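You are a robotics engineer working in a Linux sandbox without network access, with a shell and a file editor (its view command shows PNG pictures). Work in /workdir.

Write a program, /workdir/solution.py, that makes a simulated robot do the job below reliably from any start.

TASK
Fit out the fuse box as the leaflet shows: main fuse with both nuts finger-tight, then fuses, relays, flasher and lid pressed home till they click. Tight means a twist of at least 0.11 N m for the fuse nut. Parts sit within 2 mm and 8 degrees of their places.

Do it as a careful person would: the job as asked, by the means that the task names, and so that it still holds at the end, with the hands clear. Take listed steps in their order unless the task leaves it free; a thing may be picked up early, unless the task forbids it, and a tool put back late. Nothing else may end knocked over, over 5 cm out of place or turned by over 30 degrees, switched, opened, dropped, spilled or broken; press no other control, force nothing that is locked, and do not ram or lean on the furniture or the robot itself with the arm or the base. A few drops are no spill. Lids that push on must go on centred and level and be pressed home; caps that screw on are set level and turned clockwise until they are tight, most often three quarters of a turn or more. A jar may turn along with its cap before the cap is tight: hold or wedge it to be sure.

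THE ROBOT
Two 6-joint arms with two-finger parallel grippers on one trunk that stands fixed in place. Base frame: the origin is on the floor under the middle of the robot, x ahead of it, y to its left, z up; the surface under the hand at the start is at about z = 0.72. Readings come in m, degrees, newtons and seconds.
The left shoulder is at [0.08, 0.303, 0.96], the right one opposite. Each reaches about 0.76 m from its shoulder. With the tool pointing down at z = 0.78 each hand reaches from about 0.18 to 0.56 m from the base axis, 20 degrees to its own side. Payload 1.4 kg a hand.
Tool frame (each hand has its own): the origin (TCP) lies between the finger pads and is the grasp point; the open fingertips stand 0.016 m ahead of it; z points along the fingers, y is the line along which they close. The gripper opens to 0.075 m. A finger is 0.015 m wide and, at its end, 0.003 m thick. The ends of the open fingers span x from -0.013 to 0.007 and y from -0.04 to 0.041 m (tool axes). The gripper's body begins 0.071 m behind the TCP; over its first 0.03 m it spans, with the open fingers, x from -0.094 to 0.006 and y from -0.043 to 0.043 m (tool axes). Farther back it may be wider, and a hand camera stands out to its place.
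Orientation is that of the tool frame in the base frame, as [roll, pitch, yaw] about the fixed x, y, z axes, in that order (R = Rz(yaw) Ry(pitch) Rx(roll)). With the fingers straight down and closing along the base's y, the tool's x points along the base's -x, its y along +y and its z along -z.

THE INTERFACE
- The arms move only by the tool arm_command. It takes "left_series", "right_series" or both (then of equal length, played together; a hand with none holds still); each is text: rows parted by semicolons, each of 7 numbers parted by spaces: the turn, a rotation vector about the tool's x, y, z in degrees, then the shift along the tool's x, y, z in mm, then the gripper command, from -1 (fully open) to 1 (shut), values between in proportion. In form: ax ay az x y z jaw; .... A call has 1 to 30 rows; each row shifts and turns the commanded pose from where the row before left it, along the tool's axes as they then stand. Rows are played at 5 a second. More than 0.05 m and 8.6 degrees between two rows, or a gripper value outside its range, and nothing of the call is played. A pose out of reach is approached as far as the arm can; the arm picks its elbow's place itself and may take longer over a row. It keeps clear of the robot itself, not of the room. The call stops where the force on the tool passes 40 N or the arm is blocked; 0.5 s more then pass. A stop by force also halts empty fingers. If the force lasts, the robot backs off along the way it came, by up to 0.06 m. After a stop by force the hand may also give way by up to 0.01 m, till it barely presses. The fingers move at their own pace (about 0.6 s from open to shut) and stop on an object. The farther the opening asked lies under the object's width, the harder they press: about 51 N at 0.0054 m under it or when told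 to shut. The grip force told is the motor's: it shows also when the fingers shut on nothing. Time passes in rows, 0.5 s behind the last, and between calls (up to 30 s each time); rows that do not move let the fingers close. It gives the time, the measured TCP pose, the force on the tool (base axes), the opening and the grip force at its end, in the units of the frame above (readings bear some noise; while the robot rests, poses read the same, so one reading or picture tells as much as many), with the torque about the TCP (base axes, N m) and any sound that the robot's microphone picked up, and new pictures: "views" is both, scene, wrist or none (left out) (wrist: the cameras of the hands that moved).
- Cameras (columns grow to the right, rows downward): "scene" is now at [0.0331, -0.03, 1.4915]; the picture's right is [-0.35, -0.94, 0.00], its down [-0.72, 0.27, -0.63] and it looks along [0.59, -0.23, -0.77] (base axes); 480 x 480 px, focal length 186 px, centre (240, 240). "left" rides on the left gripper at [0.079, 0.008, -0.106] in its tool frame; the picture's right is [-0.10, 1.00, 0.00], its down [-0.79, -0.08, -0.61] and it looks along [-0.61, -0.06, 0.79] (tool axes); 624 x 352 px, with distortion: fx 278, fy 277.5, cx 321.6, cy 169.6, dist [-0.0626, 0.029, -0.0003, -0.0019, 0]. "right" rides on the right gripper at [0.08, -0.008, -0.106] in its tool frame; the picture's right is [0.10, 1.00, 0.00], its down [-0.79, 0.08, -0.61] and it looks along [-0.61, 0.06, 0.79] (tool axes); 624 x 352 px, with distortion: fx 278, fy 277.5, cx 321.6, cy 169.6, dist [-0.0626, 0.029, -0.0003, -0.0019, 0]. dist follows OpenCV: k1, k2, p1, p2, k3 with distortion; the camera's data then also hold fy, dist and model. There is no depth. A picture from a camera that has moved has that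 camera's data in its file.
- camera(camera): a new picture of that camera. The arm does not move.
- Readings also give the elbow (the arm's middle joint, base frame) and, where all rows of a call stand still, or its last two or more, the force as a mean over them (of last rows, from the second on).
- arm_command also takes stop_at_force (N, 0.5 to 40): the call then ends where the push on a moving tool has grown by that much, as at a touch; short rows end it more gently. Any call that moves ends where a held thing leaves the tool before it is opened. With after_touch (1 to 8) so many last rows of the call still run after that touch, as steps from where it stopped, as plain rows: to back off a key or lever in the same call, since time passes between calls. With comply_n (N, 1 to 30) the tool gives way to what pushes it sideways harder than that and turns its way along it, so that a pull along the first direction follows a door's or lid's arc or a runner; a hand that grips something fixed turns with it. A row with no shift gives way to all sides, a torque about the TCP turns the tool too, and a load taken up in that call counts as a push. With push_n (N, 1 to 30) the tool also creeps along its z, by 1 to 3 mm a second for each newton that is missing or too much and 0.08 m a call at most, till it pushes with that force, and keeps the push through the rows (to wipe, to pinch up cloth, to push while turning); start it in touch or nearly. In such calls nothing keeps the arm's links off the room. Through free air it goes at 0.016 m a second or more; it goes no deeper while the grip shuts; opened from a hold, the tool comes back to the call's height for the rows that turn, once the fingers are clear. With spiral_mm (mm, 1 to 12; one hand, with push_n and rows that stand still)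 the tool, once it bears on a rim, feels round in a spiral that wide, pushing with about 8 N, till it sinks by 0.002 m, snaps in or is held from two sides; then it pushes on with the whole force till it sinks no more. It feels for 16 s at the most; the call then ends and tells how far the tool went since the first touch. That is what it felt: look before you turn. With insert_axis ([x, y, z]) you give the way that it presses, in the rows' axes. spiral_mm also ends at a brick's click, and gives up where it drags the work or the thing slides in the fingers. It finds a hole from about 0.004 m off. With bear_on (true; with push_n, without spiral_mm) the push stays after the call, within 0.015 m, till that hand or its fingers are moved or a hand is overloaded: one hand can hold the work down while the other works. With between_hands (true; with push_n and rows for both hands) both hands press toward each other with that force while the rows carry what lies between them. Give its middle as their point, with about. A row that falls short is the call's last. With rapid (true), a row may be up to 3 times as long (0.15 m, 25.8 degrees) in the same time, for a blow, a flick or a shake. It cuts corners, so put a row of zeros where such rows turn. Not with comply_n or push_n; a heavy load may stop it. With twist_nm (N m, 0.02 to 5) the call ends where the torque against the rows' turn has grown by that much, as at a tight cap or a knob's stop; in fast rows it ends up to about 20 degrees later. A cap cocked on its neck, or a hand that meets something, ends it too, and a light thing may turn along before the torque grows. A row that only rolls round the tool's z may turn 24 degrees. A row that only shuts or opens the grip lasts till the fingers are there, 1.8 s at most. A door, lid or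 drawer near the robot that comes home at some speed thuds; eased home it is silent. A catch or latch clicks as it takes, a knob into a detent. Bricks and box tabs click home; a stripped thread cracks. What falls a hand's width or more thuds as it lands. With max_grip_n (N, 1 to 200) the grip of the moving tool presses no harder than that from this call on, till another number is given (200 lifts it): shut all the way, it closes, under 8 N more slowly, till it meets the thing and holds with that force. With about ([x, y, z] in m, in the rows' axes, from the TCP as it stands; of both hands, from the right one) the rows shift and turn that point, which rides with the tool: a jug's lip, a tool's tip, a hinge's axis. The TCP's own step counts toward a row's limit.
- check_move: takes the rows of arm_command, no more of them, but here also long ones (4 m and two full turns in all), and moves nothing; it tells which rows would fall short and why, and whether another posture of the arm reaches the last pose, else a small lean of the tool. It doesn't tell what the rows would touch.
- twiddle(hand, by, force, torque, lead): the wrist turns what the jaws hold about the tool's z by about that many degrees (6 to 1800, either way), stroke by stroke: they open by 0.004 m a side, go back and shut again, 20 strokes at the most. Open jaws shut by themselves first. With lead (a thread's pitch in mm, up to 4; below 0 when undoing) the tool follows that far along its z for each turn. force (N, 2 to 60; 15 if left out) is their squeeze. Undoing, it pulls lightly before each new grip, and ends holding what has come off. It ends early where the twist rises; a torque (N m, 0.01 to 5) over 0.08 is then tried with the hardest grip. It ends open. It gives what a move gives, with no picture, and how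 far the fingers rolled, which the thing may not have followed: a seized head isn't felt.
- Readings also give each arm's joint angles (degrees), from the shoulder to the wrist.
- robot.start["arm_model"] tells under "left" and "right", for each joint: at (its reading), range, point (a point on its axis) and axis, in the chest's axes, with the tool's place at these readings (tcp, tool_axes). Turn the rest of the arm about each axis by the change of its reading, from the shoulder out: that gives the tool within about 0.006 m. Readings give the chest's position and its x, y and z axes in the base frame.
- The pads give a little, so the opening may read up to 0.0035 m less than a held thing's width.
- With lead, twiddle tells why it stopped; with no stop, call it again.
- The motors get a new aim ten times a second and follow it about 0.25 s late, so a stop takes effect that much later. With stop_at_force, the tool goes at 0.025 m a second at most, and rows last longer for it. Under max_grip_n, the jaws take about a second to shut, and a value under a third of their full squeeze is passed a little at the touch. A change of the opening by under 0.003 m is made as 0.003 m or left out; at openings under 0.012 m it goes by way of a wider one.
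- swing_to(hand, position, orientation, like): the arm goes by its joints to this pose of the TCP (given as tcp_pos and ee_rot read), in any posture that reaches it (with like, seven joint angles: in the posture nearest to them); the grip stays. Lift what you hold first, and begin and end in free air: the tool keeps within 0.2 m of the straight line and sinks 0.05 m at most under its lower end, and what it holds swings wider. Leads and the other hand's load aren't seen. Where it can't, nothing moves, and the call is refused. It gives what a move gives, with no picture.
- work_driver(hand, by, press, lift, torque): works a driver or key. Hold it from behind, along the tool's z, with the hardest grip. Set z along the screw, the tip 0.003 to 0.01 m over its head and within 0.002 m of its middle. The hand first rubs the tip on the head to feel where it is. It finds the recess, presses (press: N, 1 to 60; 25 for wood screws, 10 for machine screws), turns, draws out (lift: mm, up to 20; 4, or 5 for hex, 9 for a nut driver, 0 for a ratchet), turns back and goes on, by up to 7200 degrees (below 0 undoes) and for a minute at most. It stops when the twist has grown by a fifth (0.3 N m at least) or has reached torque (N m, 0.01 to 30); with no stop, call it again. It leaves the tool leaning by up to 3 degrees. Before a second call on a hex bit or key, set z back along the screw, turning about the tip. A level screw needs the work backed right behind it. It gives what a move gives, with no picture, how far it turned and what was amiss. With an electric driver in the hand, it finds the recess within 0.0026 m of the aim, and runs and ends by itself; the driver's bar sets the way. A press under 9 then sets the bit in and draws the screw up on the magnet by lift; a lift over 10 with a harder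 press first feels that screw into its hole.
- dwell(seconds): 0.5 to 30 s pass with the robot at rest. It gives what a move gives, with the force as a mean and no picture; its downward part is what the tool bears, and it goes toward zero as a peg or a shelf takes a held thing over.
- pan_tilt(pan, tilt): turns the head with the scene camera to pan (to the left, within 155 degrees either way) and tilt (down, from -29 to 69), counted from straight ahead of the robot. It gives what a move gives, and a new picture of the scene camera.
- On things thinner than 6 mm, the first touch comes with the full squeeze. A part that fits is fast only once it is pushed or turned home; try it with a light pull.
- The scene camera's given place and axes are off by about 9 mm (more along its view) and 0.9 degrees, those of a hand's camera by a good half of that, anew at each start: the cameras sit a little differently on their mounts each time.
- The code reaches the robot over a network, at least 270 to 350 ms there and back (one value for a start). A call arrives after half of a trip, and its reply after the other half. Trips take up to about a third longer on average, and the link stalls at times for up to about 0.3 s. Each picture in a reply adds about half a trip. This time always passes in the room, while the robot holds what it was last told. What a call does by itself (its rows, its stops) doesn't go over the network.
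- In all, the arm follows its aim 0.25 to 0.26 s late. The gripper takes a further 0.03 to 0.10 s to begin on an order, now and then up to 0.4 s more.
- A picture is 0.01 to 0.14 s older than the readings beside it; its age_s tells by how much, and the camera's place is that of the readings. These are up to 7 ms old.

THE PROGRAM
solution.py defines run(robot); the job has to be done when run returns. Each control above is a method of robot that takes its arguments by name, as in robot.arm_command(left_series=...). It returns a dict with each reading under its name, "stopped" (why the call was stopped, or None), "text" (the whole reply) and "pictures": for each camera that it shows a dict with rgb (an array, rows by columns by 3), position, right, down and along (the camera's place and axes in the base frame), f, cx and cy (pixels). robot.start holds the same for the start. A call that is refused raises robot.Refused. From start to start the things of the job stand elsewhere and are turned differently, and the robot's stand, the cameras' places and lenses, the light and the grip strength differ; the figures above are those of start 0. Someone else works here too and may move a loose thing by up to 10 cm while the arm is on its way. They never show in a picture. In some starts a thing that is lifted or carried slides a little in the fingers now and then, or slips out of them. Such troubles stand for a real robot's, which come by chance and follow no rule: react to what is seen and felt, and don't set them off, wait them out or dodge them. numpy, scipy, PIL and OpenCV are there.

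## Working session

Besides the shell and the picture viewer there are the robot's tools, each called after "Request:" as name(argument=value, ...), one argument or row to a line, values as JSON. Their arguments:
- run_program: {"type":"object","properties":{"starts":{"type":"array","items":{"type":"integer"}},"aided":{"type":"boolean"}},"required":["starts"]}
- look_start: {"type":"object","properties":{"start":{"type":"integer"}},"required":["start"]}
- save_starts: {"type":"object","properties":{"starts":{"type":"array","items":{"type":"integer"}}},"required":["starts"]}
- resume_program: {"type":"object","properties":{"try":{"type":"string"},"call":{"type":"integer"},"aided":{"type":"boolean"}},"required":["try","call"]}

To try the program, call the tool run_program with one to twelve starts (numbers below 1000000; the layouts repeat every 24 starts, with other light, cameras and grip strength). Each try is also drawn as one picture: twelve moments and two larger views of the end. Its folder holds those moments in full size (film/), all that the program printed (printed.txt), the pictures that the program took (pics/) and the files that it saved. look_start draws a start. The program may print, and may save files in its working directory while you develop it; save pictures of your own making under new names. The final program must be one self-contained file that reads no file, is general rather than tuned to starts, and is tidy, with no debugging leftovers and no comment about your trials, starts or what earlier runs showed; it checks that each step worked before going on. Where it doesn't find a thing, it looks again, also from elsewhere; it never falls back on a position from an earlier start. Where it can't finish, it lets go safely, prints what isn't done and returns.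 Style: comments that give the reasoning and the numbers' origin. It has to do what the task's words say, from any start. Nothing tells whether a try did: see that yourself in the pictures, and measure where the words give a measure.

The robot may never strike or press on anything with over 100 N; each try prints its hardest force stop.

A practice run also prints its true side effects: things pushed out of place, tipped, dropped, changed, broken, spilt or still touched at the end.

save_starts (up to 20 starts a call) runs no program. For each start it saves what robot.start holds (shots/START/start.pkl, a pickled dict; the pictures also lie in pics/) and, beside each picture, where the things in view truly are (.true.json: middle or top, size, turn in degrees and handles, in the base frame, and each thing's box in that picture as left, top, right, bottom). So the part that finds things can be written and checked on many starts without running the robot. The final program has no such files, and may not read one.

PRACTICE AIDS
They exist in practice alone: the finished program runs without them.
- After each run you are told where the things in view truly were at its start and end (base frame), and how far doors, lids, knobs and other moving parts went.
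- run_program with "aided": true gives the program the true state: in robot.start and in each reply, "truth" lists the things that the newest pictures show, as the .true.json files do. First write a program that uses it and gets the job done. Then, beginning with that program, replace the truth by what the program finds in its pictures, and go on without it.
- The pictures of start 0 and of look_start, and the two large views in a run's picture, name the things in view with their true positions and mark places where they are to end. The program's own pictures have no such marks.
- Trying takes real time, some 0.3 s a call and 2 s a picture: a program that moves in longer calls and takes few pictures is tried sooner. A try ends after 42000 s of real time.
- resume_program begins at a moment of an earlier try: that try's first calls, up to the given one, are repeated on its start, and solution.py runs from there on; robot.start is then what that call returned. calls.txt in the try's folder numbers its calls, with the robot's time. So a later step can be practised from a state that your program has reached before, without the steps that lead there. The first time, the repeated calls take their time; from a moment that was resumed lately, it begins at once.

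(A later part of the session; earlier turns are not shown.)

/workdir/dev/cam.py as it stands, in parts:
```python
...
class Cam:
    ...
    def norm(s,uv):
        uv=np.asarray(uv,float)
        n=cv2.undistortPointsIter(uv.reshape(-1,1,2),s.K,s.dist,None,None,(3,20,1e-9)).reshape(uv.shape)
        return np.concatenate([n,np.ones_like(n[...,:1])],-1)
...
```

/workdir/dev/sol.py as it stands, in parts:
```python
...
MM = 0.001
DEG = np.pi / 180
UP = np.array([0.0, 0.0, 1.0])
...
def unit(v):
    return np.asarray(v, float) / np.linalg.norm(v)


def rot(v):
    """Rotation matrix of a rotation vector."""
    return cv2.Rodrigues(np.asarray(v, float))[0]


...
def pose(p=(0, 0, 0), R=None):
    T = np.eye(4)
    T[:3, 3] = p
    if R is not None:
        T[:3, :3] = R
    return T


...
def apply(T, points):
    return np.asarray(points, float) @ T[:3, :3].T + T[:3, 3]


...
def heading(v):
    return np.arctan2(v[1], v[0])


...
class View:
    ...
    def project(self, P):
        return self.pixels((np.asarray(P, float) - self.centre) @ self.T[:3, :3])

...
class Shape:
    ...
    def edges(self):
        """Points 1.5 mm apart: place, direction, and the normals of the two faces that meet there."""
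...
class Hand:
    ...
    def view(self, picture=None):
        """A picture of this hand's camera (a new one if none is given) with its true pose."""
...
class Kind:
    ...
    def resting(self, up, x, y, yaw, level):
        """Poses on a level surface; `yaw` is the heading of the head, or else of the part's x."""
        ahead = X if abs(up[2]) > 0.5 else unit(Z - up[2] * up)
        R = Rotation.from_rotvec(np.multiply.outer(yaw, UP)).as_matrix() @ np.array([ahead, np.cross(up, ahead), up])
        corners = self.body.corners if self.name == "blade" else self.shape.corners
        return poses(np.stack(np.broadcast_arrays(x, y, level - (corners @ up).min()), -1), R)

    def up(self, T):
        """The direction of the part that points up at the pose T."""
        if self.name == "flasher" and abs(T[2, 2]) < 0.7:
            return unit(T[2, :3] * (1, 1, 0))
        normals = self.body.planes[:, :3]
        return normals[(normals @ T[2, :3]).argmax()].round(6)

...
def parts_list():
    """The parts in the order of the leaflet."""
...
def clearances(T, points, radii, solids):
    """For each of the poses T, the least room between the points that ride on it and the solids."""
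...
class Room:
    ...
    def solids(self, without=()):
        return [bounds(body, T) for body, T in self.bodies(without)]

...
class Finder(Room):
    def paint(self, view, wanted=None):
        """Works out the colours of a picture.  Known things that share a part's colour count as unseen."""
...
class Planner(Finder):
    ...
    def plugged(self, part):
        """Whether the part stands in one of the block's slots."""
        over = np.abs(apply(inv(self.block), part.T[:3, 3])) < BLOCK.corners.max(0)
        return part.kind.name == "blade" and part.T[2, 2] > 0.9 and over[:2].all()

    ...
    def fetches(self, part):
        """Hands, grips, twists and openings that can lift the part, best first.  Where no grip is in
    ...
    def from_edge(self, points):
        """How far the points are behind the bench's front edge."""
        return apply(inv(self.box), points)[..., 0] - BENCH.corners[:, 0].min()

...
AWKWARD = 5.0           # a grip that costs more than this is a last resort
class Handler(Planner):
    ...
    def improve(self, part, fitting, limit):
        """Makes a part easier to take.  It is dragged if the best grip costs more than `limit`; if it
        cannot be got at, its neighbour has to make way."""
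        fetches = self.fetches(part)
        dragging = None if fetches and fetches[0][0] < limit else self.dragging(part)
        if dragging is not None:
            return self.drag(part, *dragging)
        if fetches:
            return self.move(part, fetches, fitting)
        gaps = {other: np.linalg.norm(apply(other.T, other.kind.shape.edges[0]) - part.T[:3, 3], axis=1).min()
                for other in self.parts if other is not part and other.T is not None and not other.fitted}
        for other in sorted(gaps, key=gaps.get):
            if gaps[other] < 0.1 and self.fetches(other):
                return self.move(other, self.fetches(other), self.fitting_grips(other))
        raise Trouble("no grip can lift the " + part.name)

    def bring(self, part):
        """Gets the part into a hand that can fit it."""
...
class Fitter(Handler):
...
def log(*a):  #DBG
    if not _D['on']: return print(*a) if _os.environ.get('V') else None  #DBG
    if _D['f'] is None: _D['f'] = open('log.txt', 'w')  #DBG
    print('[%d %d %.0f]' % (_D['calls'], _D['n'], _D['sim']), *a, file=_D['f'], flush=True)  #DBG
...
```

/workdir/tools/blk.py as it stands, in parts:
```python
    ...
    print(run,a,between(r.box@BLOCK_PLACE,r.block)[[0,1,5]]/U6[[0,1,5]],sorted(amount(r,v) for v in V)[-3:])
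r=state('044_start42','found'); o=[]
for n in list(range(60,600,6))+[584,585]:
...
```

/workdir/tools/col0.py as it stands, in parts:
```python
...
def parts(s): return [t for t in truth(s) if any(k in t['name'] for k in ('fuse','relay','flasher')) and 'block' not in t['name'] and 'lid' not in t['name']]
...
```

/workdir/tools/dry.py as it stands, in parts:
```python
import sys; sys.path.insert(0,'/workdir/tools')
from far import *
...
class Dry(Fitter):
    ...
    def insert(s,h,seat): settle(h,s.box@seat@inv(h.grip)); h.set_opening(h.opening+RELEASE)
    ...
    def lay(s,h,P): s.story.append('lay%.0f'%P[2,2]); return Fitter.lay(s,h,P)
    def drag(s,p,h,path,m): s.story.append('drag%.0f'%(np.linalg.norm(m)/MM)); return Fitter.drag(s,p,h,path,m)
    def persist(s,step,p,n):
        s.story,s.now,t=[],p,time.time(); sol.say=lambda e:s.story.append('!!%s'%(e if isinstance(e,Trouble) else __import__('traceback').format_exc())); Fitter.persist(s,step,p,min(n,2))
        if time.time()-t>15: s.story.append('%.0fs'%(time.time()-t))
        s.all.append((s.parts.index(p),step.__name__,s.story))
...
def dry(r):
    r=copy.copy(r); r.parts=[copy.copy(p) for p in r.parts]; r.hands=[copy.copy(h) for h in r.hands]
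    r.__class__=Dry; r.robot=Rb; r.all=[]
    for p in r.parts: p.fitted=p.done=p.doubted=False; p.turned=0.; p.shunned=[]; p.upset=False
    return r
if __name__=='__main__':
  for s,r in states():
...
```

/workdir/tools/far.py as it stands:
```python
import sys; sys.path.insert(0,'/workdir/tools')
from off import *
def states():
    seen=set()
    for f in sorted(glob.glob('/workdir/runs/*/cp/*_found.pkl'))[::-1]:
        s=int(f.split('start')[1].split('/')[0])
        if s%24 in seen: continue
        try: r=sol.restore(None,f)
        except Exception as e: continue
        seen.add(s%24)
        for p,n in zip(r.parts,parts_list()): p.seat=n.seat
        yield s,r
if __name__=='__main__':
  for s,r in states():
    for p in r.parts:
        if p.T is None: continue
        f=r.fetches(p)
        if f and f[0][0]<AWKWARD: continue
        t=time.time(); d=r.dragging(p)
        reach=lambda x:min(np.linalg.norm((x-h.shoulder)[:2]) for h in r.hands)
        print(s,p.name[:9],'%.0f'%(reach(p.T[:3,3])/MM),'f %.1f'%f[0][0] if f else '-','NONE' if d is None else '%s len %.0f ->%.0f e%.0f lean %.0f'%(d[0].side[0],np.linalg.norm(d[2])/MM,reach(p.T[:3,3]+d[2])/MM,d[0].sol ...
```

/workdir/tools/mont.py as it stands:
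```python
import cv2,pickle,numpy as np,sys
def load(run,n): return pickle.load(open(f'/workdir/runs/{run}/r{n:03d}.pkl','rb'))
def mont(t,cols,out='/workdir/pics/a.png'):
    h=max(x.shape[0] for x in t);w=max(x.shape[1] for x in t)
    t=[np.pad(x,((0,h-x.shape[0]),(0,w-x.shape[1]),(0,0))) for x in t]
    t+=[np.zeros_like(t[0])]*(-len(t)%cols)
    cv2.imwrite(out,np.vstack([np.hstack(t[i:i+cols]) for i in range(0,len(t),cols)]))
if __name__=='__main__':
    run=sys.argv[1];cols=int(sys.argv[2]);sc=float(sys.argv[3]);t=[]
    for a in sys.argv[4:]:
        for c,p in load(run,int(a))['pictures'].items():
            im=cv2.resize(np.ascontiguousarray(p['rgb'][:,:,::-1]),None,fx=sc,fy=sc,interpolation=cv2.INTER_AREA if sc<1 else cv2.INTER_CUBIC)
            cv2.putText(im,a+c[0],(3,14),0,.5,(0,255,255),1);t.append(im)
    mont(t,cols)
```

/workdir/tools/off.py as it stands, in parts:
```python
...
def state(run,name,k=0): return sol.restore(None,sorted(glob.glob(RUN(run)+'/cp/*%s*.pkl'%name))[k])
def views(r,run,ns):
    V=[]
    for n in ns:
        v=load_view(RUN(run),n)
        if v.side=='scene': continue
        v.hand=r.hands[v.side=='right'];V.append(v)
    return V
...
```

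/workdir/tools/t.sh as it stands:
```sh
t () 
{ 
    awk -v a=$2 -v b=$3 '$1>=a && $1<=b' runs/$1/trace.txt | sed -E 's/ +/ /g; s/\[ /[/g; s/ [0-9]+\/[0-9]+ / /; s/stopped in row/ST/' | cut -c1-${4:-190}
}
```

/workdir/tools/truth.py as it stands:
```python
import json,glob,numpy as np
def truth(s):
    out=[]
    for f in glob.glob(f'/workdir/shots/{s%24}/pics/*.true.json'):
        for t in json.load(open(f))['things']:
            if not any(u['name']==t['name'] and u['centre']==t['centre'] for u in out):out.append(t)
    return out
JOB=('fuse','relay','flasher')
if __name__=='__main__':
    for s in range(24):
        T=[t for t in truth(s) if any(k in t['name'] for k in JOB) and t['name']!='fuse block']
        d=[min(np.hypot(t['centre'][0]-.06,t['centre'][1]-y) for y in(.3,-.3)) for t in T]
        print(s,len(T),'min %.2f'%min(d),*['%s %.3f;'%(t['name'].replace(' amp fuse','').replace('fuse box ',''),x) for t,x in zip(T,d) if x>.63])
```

View /workdir/pics/a.png

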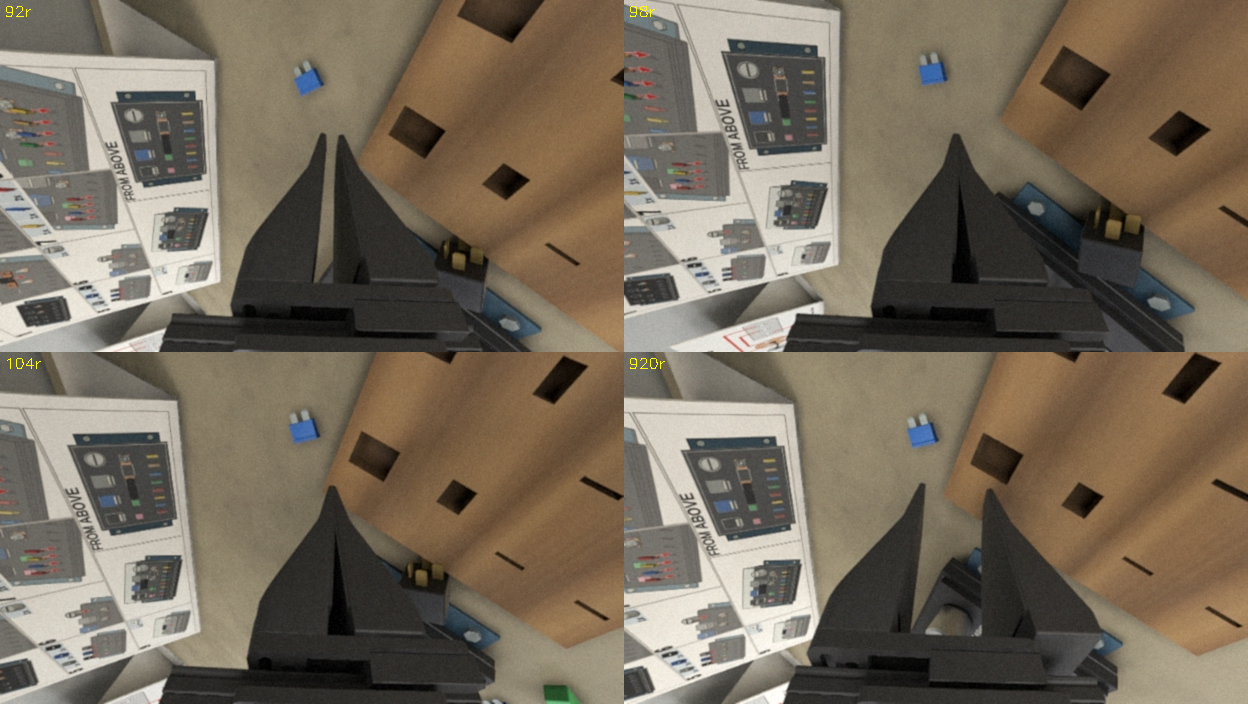

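```bash
cd /workdir; sed -n 1,45p src/s3_box.py; grep -n -A14 "^def attitudes" src/s1_geom.py
```

```text
# ---------------------------------------------------------------- the fuse box
# Box frame: origin in the middle of the top, x to the back (the blade fuses are in front), y to the
# left.  All figures were measured on a mosaic of hand-camera pictures of the top.

BOX_HALF = np.array([67.5, 95.0]) * MM
BOX_HEIGHT = 28 * MM
# The white print: centre of brightness x, y, middle x, y, size x, y and amount of white (mm, mm2).
MARKS = np.array(
    [(23.97, 70.16, 23.5, 70.1, 10.8, 22.0, 105), (24.43, 23.09, 23.5, 23.1, 10.8, 21.2, 95),
     (24.17, -23.89, 23.5, -23.9, 10.8, 22.0, 107), (23.71, -70.47, 23.7, -69.7, 5.0, 27.3, 63),
     (-12.36, 74.46, -12.3, 74.3, 6.4, 14.2, 38), (-12.40, 36.23, -12.3, 36.3, 6.4, 14.4, 38),
     (-16.34, -42.46, -16.3, -42.8, 5.8, 36.3, 106)]
    + [(x, y, -60.3, 70 - 20 * k, 6.6, 4.8 if white < 20 else 9.2, white) for k, (x, y, white) in enumerate(
        [(-60.48, 69.84, 27), (-60.44, 49.80, 27), (-60.36, 29.97, 29), (-60.43, 9.79, 27),
         (-60.29, -10.05, 30), (-60.37, -30.19, 29), (-60.21, -49.81, 17), (-60.32, -69.87, 30)])])
MARK_POINTS = np.c_[MARKS[:, :2] * MM, np.zeros(len(MARKS))]
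STUDS = np.array([(0.5, -18.0, 0.0), (0.5, -68.0, 0.0)]) * MM
STUD_TOP = 19 * MM
CASE = brick((-68, -95.5, -28), (68, 95.5, 0), None)
LEDGE = brick((-72.5, -100, -12), (72.5, 100, -6), None)        # the lid rests on it
FLANGES = brick((-60, -119, -28), (60, 119, -24), None)
BOLTS = [prism(5.5, -24, -20, None, 8, at) for at in itertools.product((-45, 45), (-110, 110))]
POSTS = [prism(4, 0, STUD_TOP / MM, None, 8, stud[:2] / MM) for stud in STUDS]
# A wooden parts block lies beside the box.  Behind them stands the leaflet, leaning back by 36 degrees.
BLOCK = brick((-84, -104, -28), (84, 104, -12), None)
BLOCK_PLACE = shift(0.01, -0.255)
LEAFLET = brick((0, -210, 0), (60, 210, 330), None)
LEAFLET_LEAN = turn(y=36 * DEG)
NEIGHBOUR = brick((-100, 530, -28), (400, 1000, 50), None)        # the things of another job
# The box is bolted to the bench, which stands in a corner of the room under a window sill.
BENCH = brick((-335, -620, -28), (440, 1000, 32), None)
WALLS = [brick((-900, -800, -30), (450, -620, 900), None), brick((-900, -800, 180), (-100, -565, 260), None)]


def sketch_box(xs, ys):
    """The box's top as a grey picture over a grid of the box frame."""
    P = grid(xs, ys)[..., :2]
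    image = np.where((np.abs(P) < BOX_HALF).all(-1), 0.0, 0.35)
    for _, _, x, y, dx, dy, white in MARKS:
        image[(np.abs(P / MM - (x, y)) < (dx / 2, dy / 2)).all(-1)] = white / (dx * dy)
    return image.astype(np.float32)


93:def attitudes(yaw, lean=0.0, roll=0.0, side=0.0):
94-    """Tool orientations: fingers down, facing `yaw`, leaning forward by `lean` and to the left by
95-    `side`.  Without roll the camera is behind the fingers."""
96-    yaw, lean, roll, side = np.broadcast_arrays(yaw, lean, roll, side)
97-    R = Rotation.from_euler("ZYX", np.stack([yaw, -lean, side], -1))
98-    return (R * Rotation.from_euler("YZ", np.stack([np.full(roll.shape, np.pi), roll], -1))).as_matrix()
99-
100-
101-def combinations(*values):
102-    """Every combination of the values, as one flat array for each argument."""
103-    return [a.ravel() for a in np.meshgrid(*values, indexing="ij")]
104-
105-
106-def cuboid(low, high):
107-    return np.array(list(itertools.product(*zip(low, high))), float)
```

```bash
cd /workdir; cat > tools/mc.py <<'E'
"""mc.py make : samples of shifted parts without an easy grip -> dev/hard.pkl ;  mc.py run i n [ids] : dry-run them"""
import sys; sys.path.insert(0,'/workdir/tools')
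from dry import *
def base():
    B={}
    for s,r in states(): B[s%24]=r
    B[15].parts[3].T=B[15].parts[3].T.copy(); B[15].parts[3].T[:3,3]=apply(B[15].box,np.array([-220,-287,-22.1])*MM)
    B[18]=state('044_start42','found')
    for r in B.values():
        for p,n in zip(r.parts,parts_list()): p.seat=n.seat
    return B
def setup(B,lay,k,late,T):
    r=dry(B[lay])
    for p in r.parts[:k] if late else ():
        p.T=r.box@p.seat; p.fitted=p.done=True
    if T is not None: r.parts[k].T=T
    return r,r.parts[k]
def outcome(r,p,late,seed=0,noise=True):
    rng=np.random.default_rng(seed); k=r.parts.index(p)
    def drag(s,q,h,path,m):
        T=q.T; s.story.append('drag%.0f'%(np.linalg.norm(m)/MM)); Fitter.drag(s,q,h,path,m)
        if noise:
            n=min(1,(0.015+rng.exponential(0.15))/np.linalg.norm(m)); m=m*n+np.cross(UP,unit(m))*(rng.normal()*3*MM if n==1 else rng.choice([-1,1])*12*MM)
            N=pose(T[:3,3]+m,rot(UP*rng.normal()*15*DEG)@T[:3,:3]); skin=q.kind.shape.edges[0].astype(np.float32)
            if clearances(N[None],skin,0*skin[:,0],s.solids([q]))[0]>0: q.T=N
    Dry.drag=drag
    if not late:
        if 0<k<17: r.persist(r.gather,p,2)
        for o in r.parts[:k]: o.T=r.box@o.seat; o.fitted=o.done=True
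    def get(p): r.bring(p); p.done=True
    r.persist(get,p,3)
    return p.done,' | '.join(' '.join(st) for _,_,st in r.all)
if __name__=='__main__':
  B=base()
  if sys.argv[1]=='make':
    rng=np.random.default_rng(int(sys.argv[2])); hard=[]; n=0; t=time.time()
    while n<900:
        lay=rng.choice(list(B)); k=rng.integers(18); late=rng.random()<0.5
        r,p=setup(B,lay,k,late,None)
        if p.T is None or r.plugged(p): continue
        a=rng.uniform(0,7); up=p.kind.up(p.T); d=rng.uniform(.04,.1); ax=p.T[:3,:3]@(X if abs(up[2])>.5 else Z)
        T=p.kind.resting(up,p.T[0,3]+d*np.cos(a),p.T[1,3]+d*np.sin(a),heading(ax)+rng.uniform(-.4,.4),r.bench)
        skin=p.kind.shape.edges[0].astype(np.float32)
        if clearances(T[None],skin,0*skin[:,0],r.solids([p]))[0]<8*MM or r.from_edge(apply(T,skin)).min()<0.015: continue
        n+=1; r,p=setup(B,lay,k,True,T); f=r.fetches(p)
        if not f or f[0][0]>AWKWARD: hard.append((lay,k,late,T))
    pickle.dump(hard,open('/workdir/dev/hard%s.pkl'%sys.argv[2],'wb')); print(n,len(hard),time.time()-t)
  else:
    H=sum([pickle.load(open(f,'rb')) for f in sorted(glob.glob('/workdir/dev/hard?.pkl'))],[])
    ids=[int(x) for x in sys.argv[4:]] or range(len(H))
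    for i in list(ids)[int(sys.argv[2])::int(sys.argv[3])]:
        lay,k,late,T=H[i]; r,p=setup(B,*H[i]); t=time.time(); ok,story=outcome(r,p,late,i)
        print(i,'OK  ' if ok else 'FAIL','L%d k%d'%(lay,k),'late' if late else 'early',(T[:2,3]/MM).astype(int),'r%.0f'%(min(np.linalg.norm((T[:3,3]-h.shoulder)[:2]) for h in r.hands)/MM),'%.0fs'%(time.time()-t),story.replace('no grip can lift the '+p.name,'nogrip')[:170],flush=True)
E
export OMP_NUM_THREADS=1 OPENBLAS_NUM_THREADS=1; python3 tools/mc.py make 0 & python3 tools/mc.py make 1; wait
```

```text
900 87 354.5893738269806
900 78 369.95790934562683
```

```bash
cd /workdir; export OMP_NUM_THREADS=1 OPENBLAS_NUM_THREADS=1; (python3 tools/mc.py run 0 2 > /tmp/mc0.txt 2>&1 &); (python3 tools/mc.py run 1 2 > /tmp/mc1.txt 2>&1 &); tools/l 050_start57 1253 1420 'settled|cand|faces|box|checkpoint' 150; tools/l 050_start57 3200 3260 'settled|cand|faces|box|checkpoint' 150
```

```text
[1253 402 2918] RESULT right nut
[1253 402 2918] PICK 30 A cartridge left [1 -0 -0] [0 -1 0] 0 0 0.0100 0.0300
[1257 403 2927] locate 30 A cartridge 0.75 shown 1.00 True [0.89 -0.45 0.01] [0.03 -0.11 1 ]
[1257 403 2927] print pink 0.060 -0.007
[1261 404 2934] locate 30 A cartridge 0.75 shown 1.00 True [-0.61 -0.51 0.06] [0.11 -0.15 -2.81]
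[1268 404 2944] shut left 0.0129 0.0140
[1269 404 2947] LAY 30 A cartridge [0.26 0.02 0.73] [1 -0 -0]
[1276 404 2961] PICK 30 A cartridge right [1 -0 -0] [0 1 0] 0 0 0.0100 0.0300
[1281 405 2976] locate 30 A cartridge 0.88 shown 1.00 True [0.25 -0.18 -0.01] [0.08 0.09 -0.09]
[1281 405 2976] print pink 0.055 0.060
[1281 405 2976] OTHERWISE
[1281 405 2976] PICK 30 A cartridge left [1 -0 -0] [0 1 0] 0 0 0.0100 0.0300
[1286 406 2993] locate 30 A cartridge 0.85 shown 1.00 True [-0.22 0.59 -0.04] [0.04 -0.03 -1.67]
[1286 406 2993] print pink 0.016 0.060
[1286 406 2993] OTHERWISE
[1286 406 2993] PICK 30 A cartridge right [1 -0 -0] [0 1 0] 0 0 0.0100 0.0300
[1291 407 3007] locate 30 A cartridge 0.90 shown 1.00 True [0.05 -0.56 -0.04] [0.07 -0.01 0.94]
[1291 407 3007] print pink 0.042 0.060
[1291 407 3007] OTHERWISE
[1291 407 3007] PICK 30 A cartridge left [1 -0 -0] [0 1 0] 0 0 0.0100 0.0300
[1296 408 3024] locate 30 A cartridge 0.84 shown 1.00 True [-0.47 0.15 0 ] [0.11 0.18 -2.16]
[1296 408 3024] print pink -0.004 0.060
[1296 408 3024] OTHERWISE
[1296 408 3024] PICK 30 A cartridge right [1 -0 -0] [0 1 0] 0 0 0.0100 0.0300
[1301 409 3038] locate 30 A cartridge 0.90 shown 1.00 True [0.07 0.26 0.02] [0.05 -0.01 2.33]
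[1301 409 3038] print pink 0.043 0.060
[1301 409 3038] OTHERWISE
[1301 409 3038] TROUBLE the 30 A cartridge could not be brought to its seat 
[1397 439 3226] print green 0.060 0.060
[1397 439 3226] print pink 0.060 0.060
[3200 935 6898] RESULT 20 A#8
[3200 935 6898] PICK 30 A cartridge right [1 -0 -0] [0 1 0] 0 0 0.0100 0.0300
[3205 936 6912] locate 30 A cartridge 0.89 shown 1.00 True [3.97 -2.03 -0.03] [-0.02 -0.23 8.5 ]
[3205 936 6912] print pink 0.036 0.060
[3205 936 6912] OTHERWISE
[3205 936 6912] PICK 30 A cartridge left [1 -0 -0] [0 1 0] 0 0 0.0100 0.0300
[3210 937 6928] locate 30 A cartridge 0.81 shown 1.00 True [0.44 0.77 -0.07] [0.15 0.23 -2.48]
[3210 937 6928] print pink 0.005 0.060
[3210 937 6928] OTHERWISE
[3210 937 6928] PICK 30 A cartridge right [1 -0 -0] [0 1 0] 0 0 0.0100 0.0300
[3215 938 6942] locate 30 A cartridge 0.85 shown 1.00 True [-0.35 -0.56 -0.04] [0.07 -0.01 2.04]
[3215 938 6942] print pink 0.042 0.060
[3215 938 6942] OTHERWISE
[3215 938 6942] PICK 30 A cartridge left [1 -0 -0] [0 1 0] 0 0 0.0100 0.0300
[3220 939 6958] locate 30 A cartridge 0.82 shown 1.00 True [0.25 0.26 -0.02] [0.14 0.21 -1.53]
[3220 939 6958] print pink 0.001 0.060
[3220 939 6958] OTHERWISE
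[3220 939 6958] PICK 30 A cartridge right [1 -0 -0] [0 1 0] 0 0 0.0100 0.0300
[3225 940 6973] locate 30 A cartridge 0.89 shown 1.00 True [-0.1 -0.72 -0.05] [0.07 -0.01 1.81]
[3225 940 6973] print pink 0.073 0.060
[3227 941 6976] locate 30 A cartridge 0.93 shown 1.00 True [-0.32 0.43 0.03] [0.05 0.1 0 ]
[3234 941 6987] shut right 0.0129 0.0140
[3235 941 6989] MEET [0.34 -0.04 0.79] [-0.39 0.71 -0.59] [-0.05 -0.66 -0.75] [-1 0 0] 0
[3241 943 7004] held right 5.86 [-0.22 -0 -0.05]
[3246 944 7014] held left 4.53 [0.91 -0.04 0.56]
[3246 944 7014] print pink 0.337 0.060
[3255 944 7028] shut left 0.0109 0.0120
```

```bash
cd /workdir; awk -F'[][ ]' '$2>=1301 && $2<=1900' runs/050_start57/log.txt | grep "cand pink\|FOUND\|faces cartridge\|cand.*lid" | cut -c1-130 | head -50; tools/vv 050_start57 2 409 410 411 412
```

```text
[1397 439 3226] cand dark lid 0.68 [ 67.61 265.54  22.74] True
[1397 439 3226] cand dark lid 0.21 [ 246.62 -509.56   23.79] False
[1397 439 3226] faces cartridge [0.29 3.23 0.23 2.93 0.17 2.44]
[1397 439 3226] faces cartridge [0.58 2.05 0.5  2.26 0.53 2.3 ]
[1397 439 3226] cand pink cartridge 0.29 [-232.43 -126.58  -22.16] True
[1455 458 3361] cand dark lid 0.68 [ 67.61 265.54  22.74] True
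[1455 458 3361] faces cartridge [0.47 1.54 0.39 1.44 0.35 1.52]
[1537 485 3540] cand dark lid 0.78 [ 67.12 264.36  22.  ] True
[1537 485 3540] faces cartridge [0.37 2.97 0.31 2.78 0.29 2.58]
[1537 485 3540] cand pink cartridge 0.37 [-232.15 -126.41  -22.19] True
[1600 505 3691] cand dark lid 0.78 [ 67.12 264.36  22.  ] True
[1600 505 3691] faces cartridge [0.47 1.64 0.41 1.65 0.38 1.61]
[1682 532 3870] cand dark lid 0.85 [ 65.83 264.43  23.53] True
[1682 532 3870] cand dark lid 0.18 [-23.97  92.25  52.21] False
[1737 550 3996] cand dark lid 0.85 [ 65.83 264.43  23.53] True
[1737 550 3996] cand dark lid 0.25 [-333.65 -115.32   23.95] False
[1737 550 3996] faces cartridge [0.33 3.3  0.27 2.76 0.25 2.27]
[1737 550 3996] faces cartridge [0.48 1.58 0.4  1.66 0.33 1.62]
[1737 550 3996] cand pink cartridge 0.33 [-231.89 -125.91  -22.22] True
[1737 550 3996] faces cartridge [0.33 3.3  0.27 2.76 0.25 2.27]
[1737 550 3996] cand pink cartridge 0.33 [-231.89 -125.91  -22.22] True
[1743 552 4023] FOUND 30 A cartridge
[1864 578 4279] FOUND horn relay 0.77 [0.54 0.04 0.73] [-0. -1. -0.]
```

View /workdir/pics/a.png

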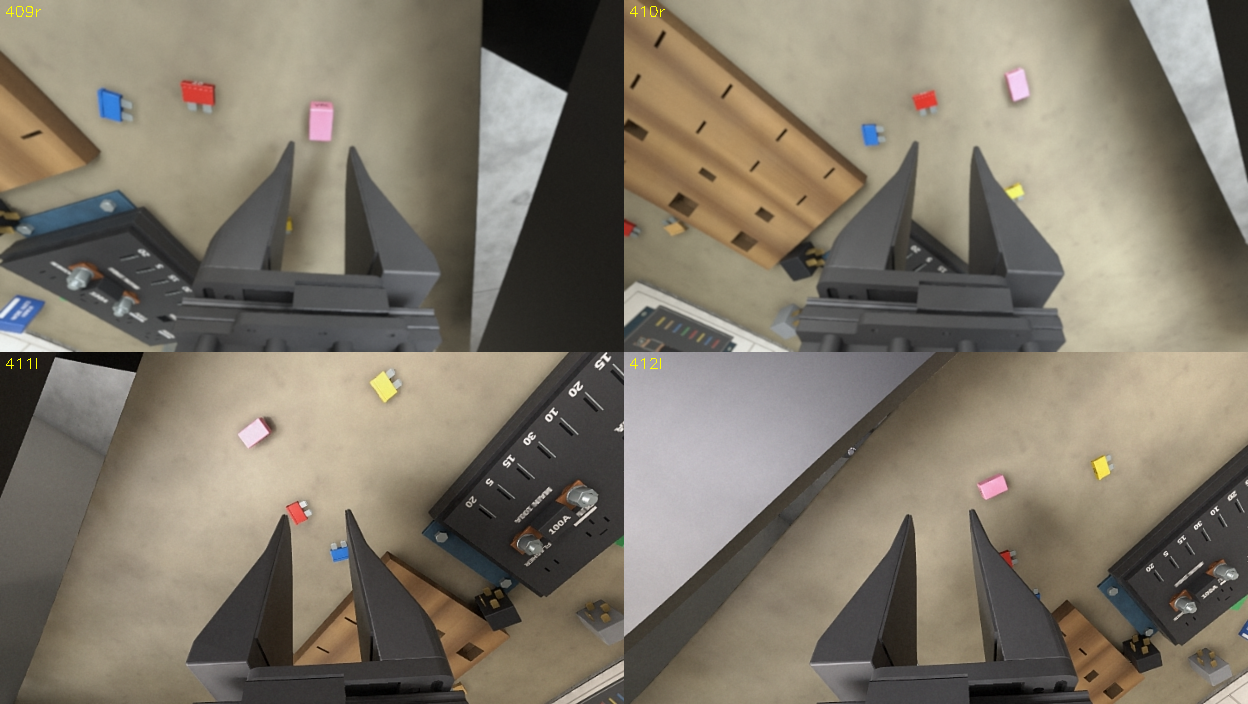

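```bash
cd /workdir; cat > /tmp/b.py <<'E'
import sys;sys.path.insert(0,'/workdir/tools')
from off import *
r=state('050_start57','trouble',1); p=r.parts[3]; print(p.T[:3,3])
top=p.T[:3,3]+6*MM*UP
def cap(view,bench,fl,_c=sol.classify):
    logs=np.log(cv2.GaussianBlur(view.rgb,(0,0),0.6).astype(np.float32)+8); view.logs=logs; _c(view,bench,fl)
sol.classify=cap
for v in views(r,'050_start57',list(range(409,460))):
    u=v.project(top[None])[0].astype(int)
    if not(20<u[0]<604 and 20<u[1]<332) or not v.free[u[1],u[0]] or (v.centre-top)@v.T[:3,2]>0: continue
    r.paint(v); l=v.logs[u[1],u[0]]-np.median(v.logs[u[1]-20:u[1]+20,u[0]-20:u[0]+20].reshape(-1,3),0)
    print(v.n,v.rgb[u[1],u[0]],np.array([l[0]-l[1],l[1]-l[2],l.mean()]),v.colours['pink'][u[1],u[0]])
E
python3 /tmp/b.py; cat tools/tfind.py
```

```text
[0.26 0.02 0.73]
409 [237 175 211] [ 0.14 -0.2   0.21] 255
410 [242 210 241] [ 0.08 -0.23  0.21] 71
411 [237 220 231] [-0.   -0.16  0.21] 1
412 [242 165 196] [ 0.25 -0.28  0.27] 255
413 [245 220 238] [ 0.03 -0.2   0.22] 1
414 [254 249 252] [-0.06 -0.11  0.23] 255
416 [255 224 246] [ 0.04 -0.21  0.28] 170
420 [239 233 236] [-0.05 -0.1   0.19] 1
421 [248 232 244] [-0.01 -0.16  0.19] 128
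438 [255 233 254] [ 0.04 -0.19  0.19] 255
444 [227 205 233] [ 0.04 -0.24  0.23] 33
445 [255 245 255] [-0.01 -0.15  0.2 ] 255
446 [233 192 226] [ 0.13 -0.25  0.23] 142
447 [247 237 244] [-0.03 -0.11  0.18] 128
448 [246 193 221] [-0.03 -0.08  0.1 ] 151
449 [233 210 226] [ 0.02 -0.15  0.17] 1
451 [237 196 220] [ 0.09 -0.25  0.36] 74
import sys;sys.path.insert(0,'/workdir/tools')
from off import *
from truth import truth
t=[]
for run in sys.argv[1:] or ALL:
    r,V=survey_of(run); t0=time.time(); r.find_leaflet(V); r.detect(V,.25); t2=time.time()
    T=truth(int(run.split('start')[-1])); o=[]
    for p in r.parts:
        if p.T is None: o.append('MISSING %s;'%p.name); t.append(np.zeros((88,88,3),np.uint8)); continue
        c=apply(p.T,(p.kind.shape.low+p.kind.shape.high)/2); th=min(T,key=lambda t:np.linalg.norm(t['centre']-c)); d=np.linalg.norm(th['centre']-c)/MM
        if d<15 and not any(w in p.name for w in {"ten":["10 A"],"fifteen":["15 A"],"twenty":["20 A"],"thirty":["30 A f"],"five":["5 A"]}.get(th["name"].split()[0],[th["name"].replace("fuse ","").replace("box ","").split()[0]])): o.append("WRONG %s=%s;"%(p.name,th["name"]))
        if p.score<.5 or 7<d<25: o.append('%s %.2f %s %.0f;'%(p.name,p.score,th['name'] if d<25 else '',d))
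        v=(r.showing(V,p.T[:3,3],.01) or V)[0]; size=2.2*278*(p.kind.shape.high-p.kind.shape.low).max()/np.linalg.norm(v.centre-c)*(.6 if p.kind.name in('lid','main') else 1)
        t.append(cv2.resize(draw(v,[(p.kind.shape,p.T)],c,size,176/size),(88,88),interpolation=cv2.INTER_AREA))
    print(run[9:],'%.1fs'%(t2-t0),*o)
    pickle.dump((r.leaflet,[p.T for p in r.parts]),open('/workdir/dev/found%s.pkl'%run.split('start')[-1],'wb'))
mont(t,18)
```

```bash
cd /workdir; tools/l 050_start64 611 700 'settled|cand|faces|box|checkpoint' 150; tools/l 050_start55 938 990 'settled|cand|faces|box|checkpoint' 150; tools/l 050_start57 1838 1870 'settled|cand|faces|box|checkpoint' 150; source tools/t.sh; t 050_start64 614 619 150; cat /tmp/mc?.txt | awk '{print $2}' | sort | uniq -c
```

```text
[611 190 1357] RESULT left nut
[611 190 1357] PICK right nut right [0 0 1] [0 -1 0] -15 0 0.0100 0.0290
[616 191 1371] locate right nut 0.93 shown 1.00 True [0 0 0] [0 0 0]
[619 192 1376] locate right nut 0.84 shown 1.00 True [0.03 1.43 -0.05] [0 0 -12.5]
[619 192 1376] TROUBLE out of the right arm's reach 
[636 196 1403] FOUND right nut 0.91 [0.63 -0.27 0.72] [0 0 1]
[636 196 1403] PICK right nut right [0 0 1] [0.87 0.5 0 ] -15 0 0.0100 0.0290
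[640 197 1411] locate right nut 0.91 shown 1.00 True [0.57 0.74 -0.03] [0 0 -0.09]
[649 198 1425] locate right nut 0.90 shown 1.00 True [0.33 -0.7 0.02] [0.12 0.1 8.12]
[649 198 1425] TROUBLE out of the right arm's reach 
[666 202 1452] FOUND right nut 0.94 [0.63 -0.27 0.72] [0 0 1]
[666 202 1452] PICK right nut right [0 0 1] [0.87 0.5 0 ] -15 0 0.0100 0.0290
[670 203 1460] locate right nut 0.95 shown 1.00 True [0.2 0.21 -0.01] [0 0 3.03]
[673 204 1465] locate right nut 0.89 shown 1.00 True [0.13 1.4 -0.05] [0 0 9.76]
[673 204 1465] TROUBLE out of the right arm's reach 
[690 208 1492] FOUND right nut 0.95 [0.63 -0.27 0.72] [0 0 1]
[690 208 1492] PICK right nut right [0 -0 1] [-0.87 0.5 0 ] 30 0 0.0100 0.0290
[694 209 1503] locate right nut 0.95 shown 1.00 True [-1.28 0.71 -0.2 ] [0.02 0.15 13.39]
[938 301 2197] RESULT left nut
[938 301 2197] PICK right nut left [0 -0 1] [-0.87 0.5 0 ] 30 0 0.0100 0.0230
[943 302 2214] locate right nut 0.88 shown 1.00 True [0.05 1.53 0.19] [-0.08 0.01 7.16]
[943 302 2214] TROUBLE out of the left arm's reach 
[959 306 2242] FOUND right nut 0.87 [0.58 0.09 0.72] [0 0 1]
[959 306 2242] PICK right nut left [0 -0 1] [0.87 0.5 0 ] 30 12 0.0100 0.0190
[963 307 2254] locate right nut 0.90 shown 1.00 True [-1.33 -0.82 -0.24] [0.09 0.24 12.66]
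[969 308 2264] locate right nut 0.81 shown 1.00 True [0.22 1.7 0.12] [-0.15 0.31 1.78]
[977 308 2279] shut left 0.0138 0.0130
[978 308 2281] LAY right nut [0.3 0.04 0.73] [0 -0 1]
[1838 572 4214] RESULT 40 A cartridge
[1838 572 4214] PICK horn relay right [0 -1 0] [0 0 -1] 30 0 0.0210 0.0520
[1843 573 4233] locate horn relay 0.53 shown 0.84 True [-0.01 3.51 0.62] [0.83 1.8 2.74]
[1844 573 4235] TROUBLE out of the right arm's reach 
[1864 578 4279] FOUND horn relay 0.77 [0.54 0.04 0.73] [-0 -1 -0]
[1864 578 4279] PICK horn relay right [0 -1 0] [0 0 -1] 30 0 0.0210 0.0520
[1869 579 4300] locate horn relay 0.53 shown 0.84 True [0.15 2.98 0.52] [1.47 0.51 0.07]
614 1368.9 send r tip [630.37 -268.25 756.48] q [-4.66 69.03 46.91 53.1 76.19 112.37] F [1.3 0.1 -0.6] M [0.04 0. 0.03] op 0.0291 0.0 
615 1369.9 rebase r tip [630.34 -267.92 756.47] q [-4.62 69.02 46.91 53.1 76.2 112.39] F [-0.3 1.1 0. ] M [0.03 -0.02 0.01] op 0.0291 0.1 
616 1371.0 send r tip [630.34 -267.92 756.47] q [-4.62 69.02 46.91 53.1 76.2 112.39] F [-0.02 -0.05 0.07] M [0.02 0.02 -0.02] op 0.0291 0.0 
617 1373.2 send r tip [636.29 -266.72 737.89] q [-4.37 71.25 46.93 49.61 76.38 112.62] F [0.2 0.1 -0.2] M [0.01 -0.06 -0.01] op 0.0291 0.0 
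618 1374.8 send r tip [632.91 -266.43 735.74] q [-4.37 71.24 47.31 49.99 76.4 112.62] F [0.2 -0.9 -0.9] M [-0.03 -0.01 -0.01] op 0.0291 0.0 
619 1375.9 send r tip [632.91 -266.43 735.74] q [-4.37 71.24 47.31 49.99 76.4 112.62] F [0.37 0.09 -0.46] M [0.01 0.03 -0.02] op 0.0291 0.0 
      5 OK
```

```bash
cd /workdir; tools/l 050_start59 889 1722 'cand|faces|box|checkpoint|turn ' 130 | awk '/settled/{printf "%s ", $5; next} {print}' | cut -c1-170 | head -70
```

```text
[889 266 2061] RESULT left nut
[889 266 2061] PICK right nut left [0 0 1] [0 1 0] 30 0 0.0100 0.0290
[893 267 2068] locate right nut 0.58 shown 1.00 True [0.54 0.93 -0.15] [0.16 -0.12 2.22]
1 [896 268 2073] locate right nut 0.57 shown 1.00 True [-0.19 0.27 -0.07] [0.18 -0.1 -0.71]
5 [904 268 2087] shut left 0.012 0.0130
[910 270 2099] held left 2.83 [-0.21 0 -0.05]
18 [933 290 2139] at [0.09 -0.24 13.89] [0.15 0.18 -0.05] [2.74 -1.75 1.91] 
[934 290 2142] pressed 3.0 [-0.99 -0.07 9.22]
[936 291 2144] at [0.24 -0.44 13.84] [0.13 0.15 -0.05] [-0.85 0.29 4.36] 
[937 291 2147] pressed 3.0 [-0.9 0.01 5.58]
[939 292 2149] at [0.39 -0.51 13.86] [0.1 0.13 -0.05] [-0.75 0.09 5.07] 
[939 292 2149] gauge 0.3 [1.37 0.02 12.6 ]
11 [955 305 2175] at [1.83 -0.06 15.1 ] [0.15 0.14 0.14] [-3.03 1.59 0.11] 
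[956 305 2178] pressed 3.0 [-0.3 0.64 9.18]
[958 306 2180] at [1.87 -0.14 14.2 ] [0.11 0.08 0.13] [-0.38 0.04 4.62] 
[959 306 2183] pressed 3.0 [-1.67 1.06 7.61]
[961 307 2185] at [2.12 -0.38 14.15] [0.08 0.04 0.12] [-1.17 0.33 4.75] 
[961 307 2185] gauge 0.0 [1.4 0.02 12.53]
8 [974 317 2206] at [-1.54 1.7 7.73] [0.45 0.27 -0.01] [2.81 -1.37 0.64] 
[975 317 2208] pressed 3.0 [2.67 -0.99 3.21]
[977 318 2211] at [-1.53 1.69 7.69] [0.47 0.26 0 ] [0.7 -0.74 1.56] 
[980 319 2217] stroke 0 115 [35.95 61 61.06 35.86 121.91 57.96] [20.98 62.22 58.82 38.17 50.53 -59.44]
7 8 [1003 328 2268] stroke 120 115 [35.95 61.04 61.09 35.8 121.91 57.96] [20.98 62.26 58.85 38.11 50.53 -59.44]
1 2 [1014 331 2296] stroke 240 115 [35.95 61.07 61.11 35.74 121.91 57.96] [20.98 62.3 58.87 38.05 50.53 -59.44]
11 3 [1036 335 2342] stroke 360 120 [36.26 64.21 54.63 42.77 123.56 64.15] [20.98 62.34 58.89 37.99 50.53 -59.44]
2 6 [1052 342 2378] stroke 480 120 [36.26 64.25 54.65 42.71 123.56 64.15] [20.98 62.38 58.92 37.92 50.53 -59.44]
1 4 [1065 347 2409] stroke 600 120 [38.82 66.69 52.63 44.67 132.92 71.18] [19.16 57.53 72.82 20.74 45.15 -52.02]
4 6 [1083 354 2450] stroke 720 120 [36.5 68.28 46.52 50.72 124.87 70.5 ] [21.33 59.73 64.74 31.19 52.42 -53.29]
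2 3 [1096 358 2482] stroke 840 120 [36.24 64.27 54.63 42.7 123.56 64.14] [21 62.4 58.89 37.92 50.53 -59.42]
1 3 [1108 362 2513] stroke 960 120 [38.84 66.69 52.64 44.68 132.93 71.2 ] [19.15 57.52 72.84 20.73 45.15 -52.04]
3 1 [1120 364 2544] stroke 1080 120 [38.58 62.32 61.63 34.92 131.43 64.07] [18.72 60.33 66.41 28.95 42.88 -58.77]
5 7 [1140 372 2588] stroke 1200 120 [36.23 64.27 54.61 42.71 123.55 64.12] [21.01 62.41 58.86 37.93 50.54 -59.4 ]
3 9 [1160 382 2632] stroke 1320 120 [38.85 66.68 52.64 44.69 132.93 71.21] [19.14 57.51 72.85 20.74 45.14 -52.05]
6 4 [1178 387 2674] stroke 1440 45 [25.52 50.42 86.29 3.17 72.9 -16.22] [20.71 66.06 52.06 44.92 48.98 -65.77]
3 1 [1189 389 2701] stroke 1500 45 [25.52 50.44 86.29 3.13 72.9 -16.22] [20.71 66.08 52.07 44.89 48.98 -65.77]
3 2 [1201 392 2726] stroke 1560 45 [25.52 50.47 86.3 3.1 72.9 -16.22] [20.71 66.09 52.08 44.86 48.98 -65.77]
1 8 [1217 401 2757] stroke 1620 45 [25.52 50.5 86.3 3.07 72.9 -16.22] [20.71 66.11 52.09 44.83 48.98 -65.77]
1 1 [1226 403 2779] stroke 1680 45 [25.52 50.52 86.31 3.04 72.9 -16.22] [20.71 66.13 52.11 44.8 48.98 -65.77]
2 3 [1238 407 2804] stroke 1740 45 [25.52 50.55 86.32 3.01 72.9 -16.22] [20.71 66.15 52.12 44.77 48.98 -65.77]
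4 1 [1250 409 2830] stroke 1800 45 [25.52 50.57 86.32 2.98 72.9 -16.22] [20.71 66.17 52.13 44.74 48.98 -65.77]
3 3 [1263 413 2855] stroke 1860 45 [25.52 50.6 86.33 2.95 72.9 -16.22] [20.71 66.19 52.14 44.71 48.98 -65.77]
2 7 [1279 421 2885] stroke 1920 45 [24.76 51.3 84.74 5.09 69.41 -20.97] [20.5 70.65 42.98 53.44 47.8 -72.26]
7 9 [1306 431 2935] stroke 1980 45 [24.76 51.33 84.75 5.06 69.41 -20.97] [20.5 70.66 43 53.41 47.8 -72.26]
3 8 [1328 440 2978] stroke 2040 45 [24.76 51.35 84.75 5.03 69.41 -20.97] [20.5 70.68 43.01 53.38 47.8 -72.26]
5 4 [1348 445 3016] stroke 2100 45 [24.76 51.38 84.76 5 69.41 -20.97] [20.5 70.7 43.03 53.34 47.8 -72.26]
4 9 [1372 455 3059] stroke 2160 45 [24.76 51.4 84.76 4.97 69.41 -20.97] [20.5 70.71 43.05 53.31 47.8 -72.26]
2 4 [1389 460 3092] stroke 2220 45 [24.76 51.4 84.76 4.97 69.41 -20.97] [20.5 70.71 43.05 53.31 47.8 -72.26]
3 6 [1409 467 3131] stroke 2280 45 [24.76 51.4 84.76 4.97 69.41 -20.97] [20.5 70.71 43.05 53.31 47.8 -72.26]
2 6 [1428 474 3167] stroke 2340 45 [24.76 51.4 84.76 4.97 69.41 -20.97] [20.5 70.71 43.05 53.31 47.8 -72.26]
3 11 [1453 486 3213] stroke 2400 45 [24.76 51.4 84.76 4.97 69.41 -20.97] [20.5 70.71 43.05 53.31 47.8 -72.26]
30 30 [1517 517 3327] OFF the nut 5 0.0 None
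[1519 517 3331] stroke 2400 45 [24.76 51.4 84.76 4.97 69.41 -20.97] [20.5 70.71 43.05 53.31 47.8 -72.26]
29 30 [1582 548 3445] OFF the nut 5 0.0 None
[1584 548 3448] stroke 2400 45 [24.76 51.4 84.76 4.97 69.41 -20.97] [20.5 70.71 43.05 53.31 47.8 -72.26]
30 30 [1648 579 3562] OFF the nut 5 0.0 None
[1650 579 3566] stroke 2400 45 [24.76 51.4 84.76 4.97 69.41 -20.97] [20.5 70.71 43.05 53.31 47.8 -72.26]
11 10 [1682 590 3626] stroke 2460 45 [24.76 51.4 84.76 4.97 69.41 -20.97] [20.5 70.71 43.05 53.31 47.8 -72.26]
10 4 [1703 595 3661] stroke 2460 45 [24.76 51.4 84.76 4.97 69.41 -20.97] [20.5 70.71 43.05 53.31 47.8 -72.26]
3 7 [1722 603 3696] RESULT right nut
[1722 603 3696] PICK 30 A cartridge right [1 -0 -0] [0 -1 0] 0 0 0.0100 0.0300
```

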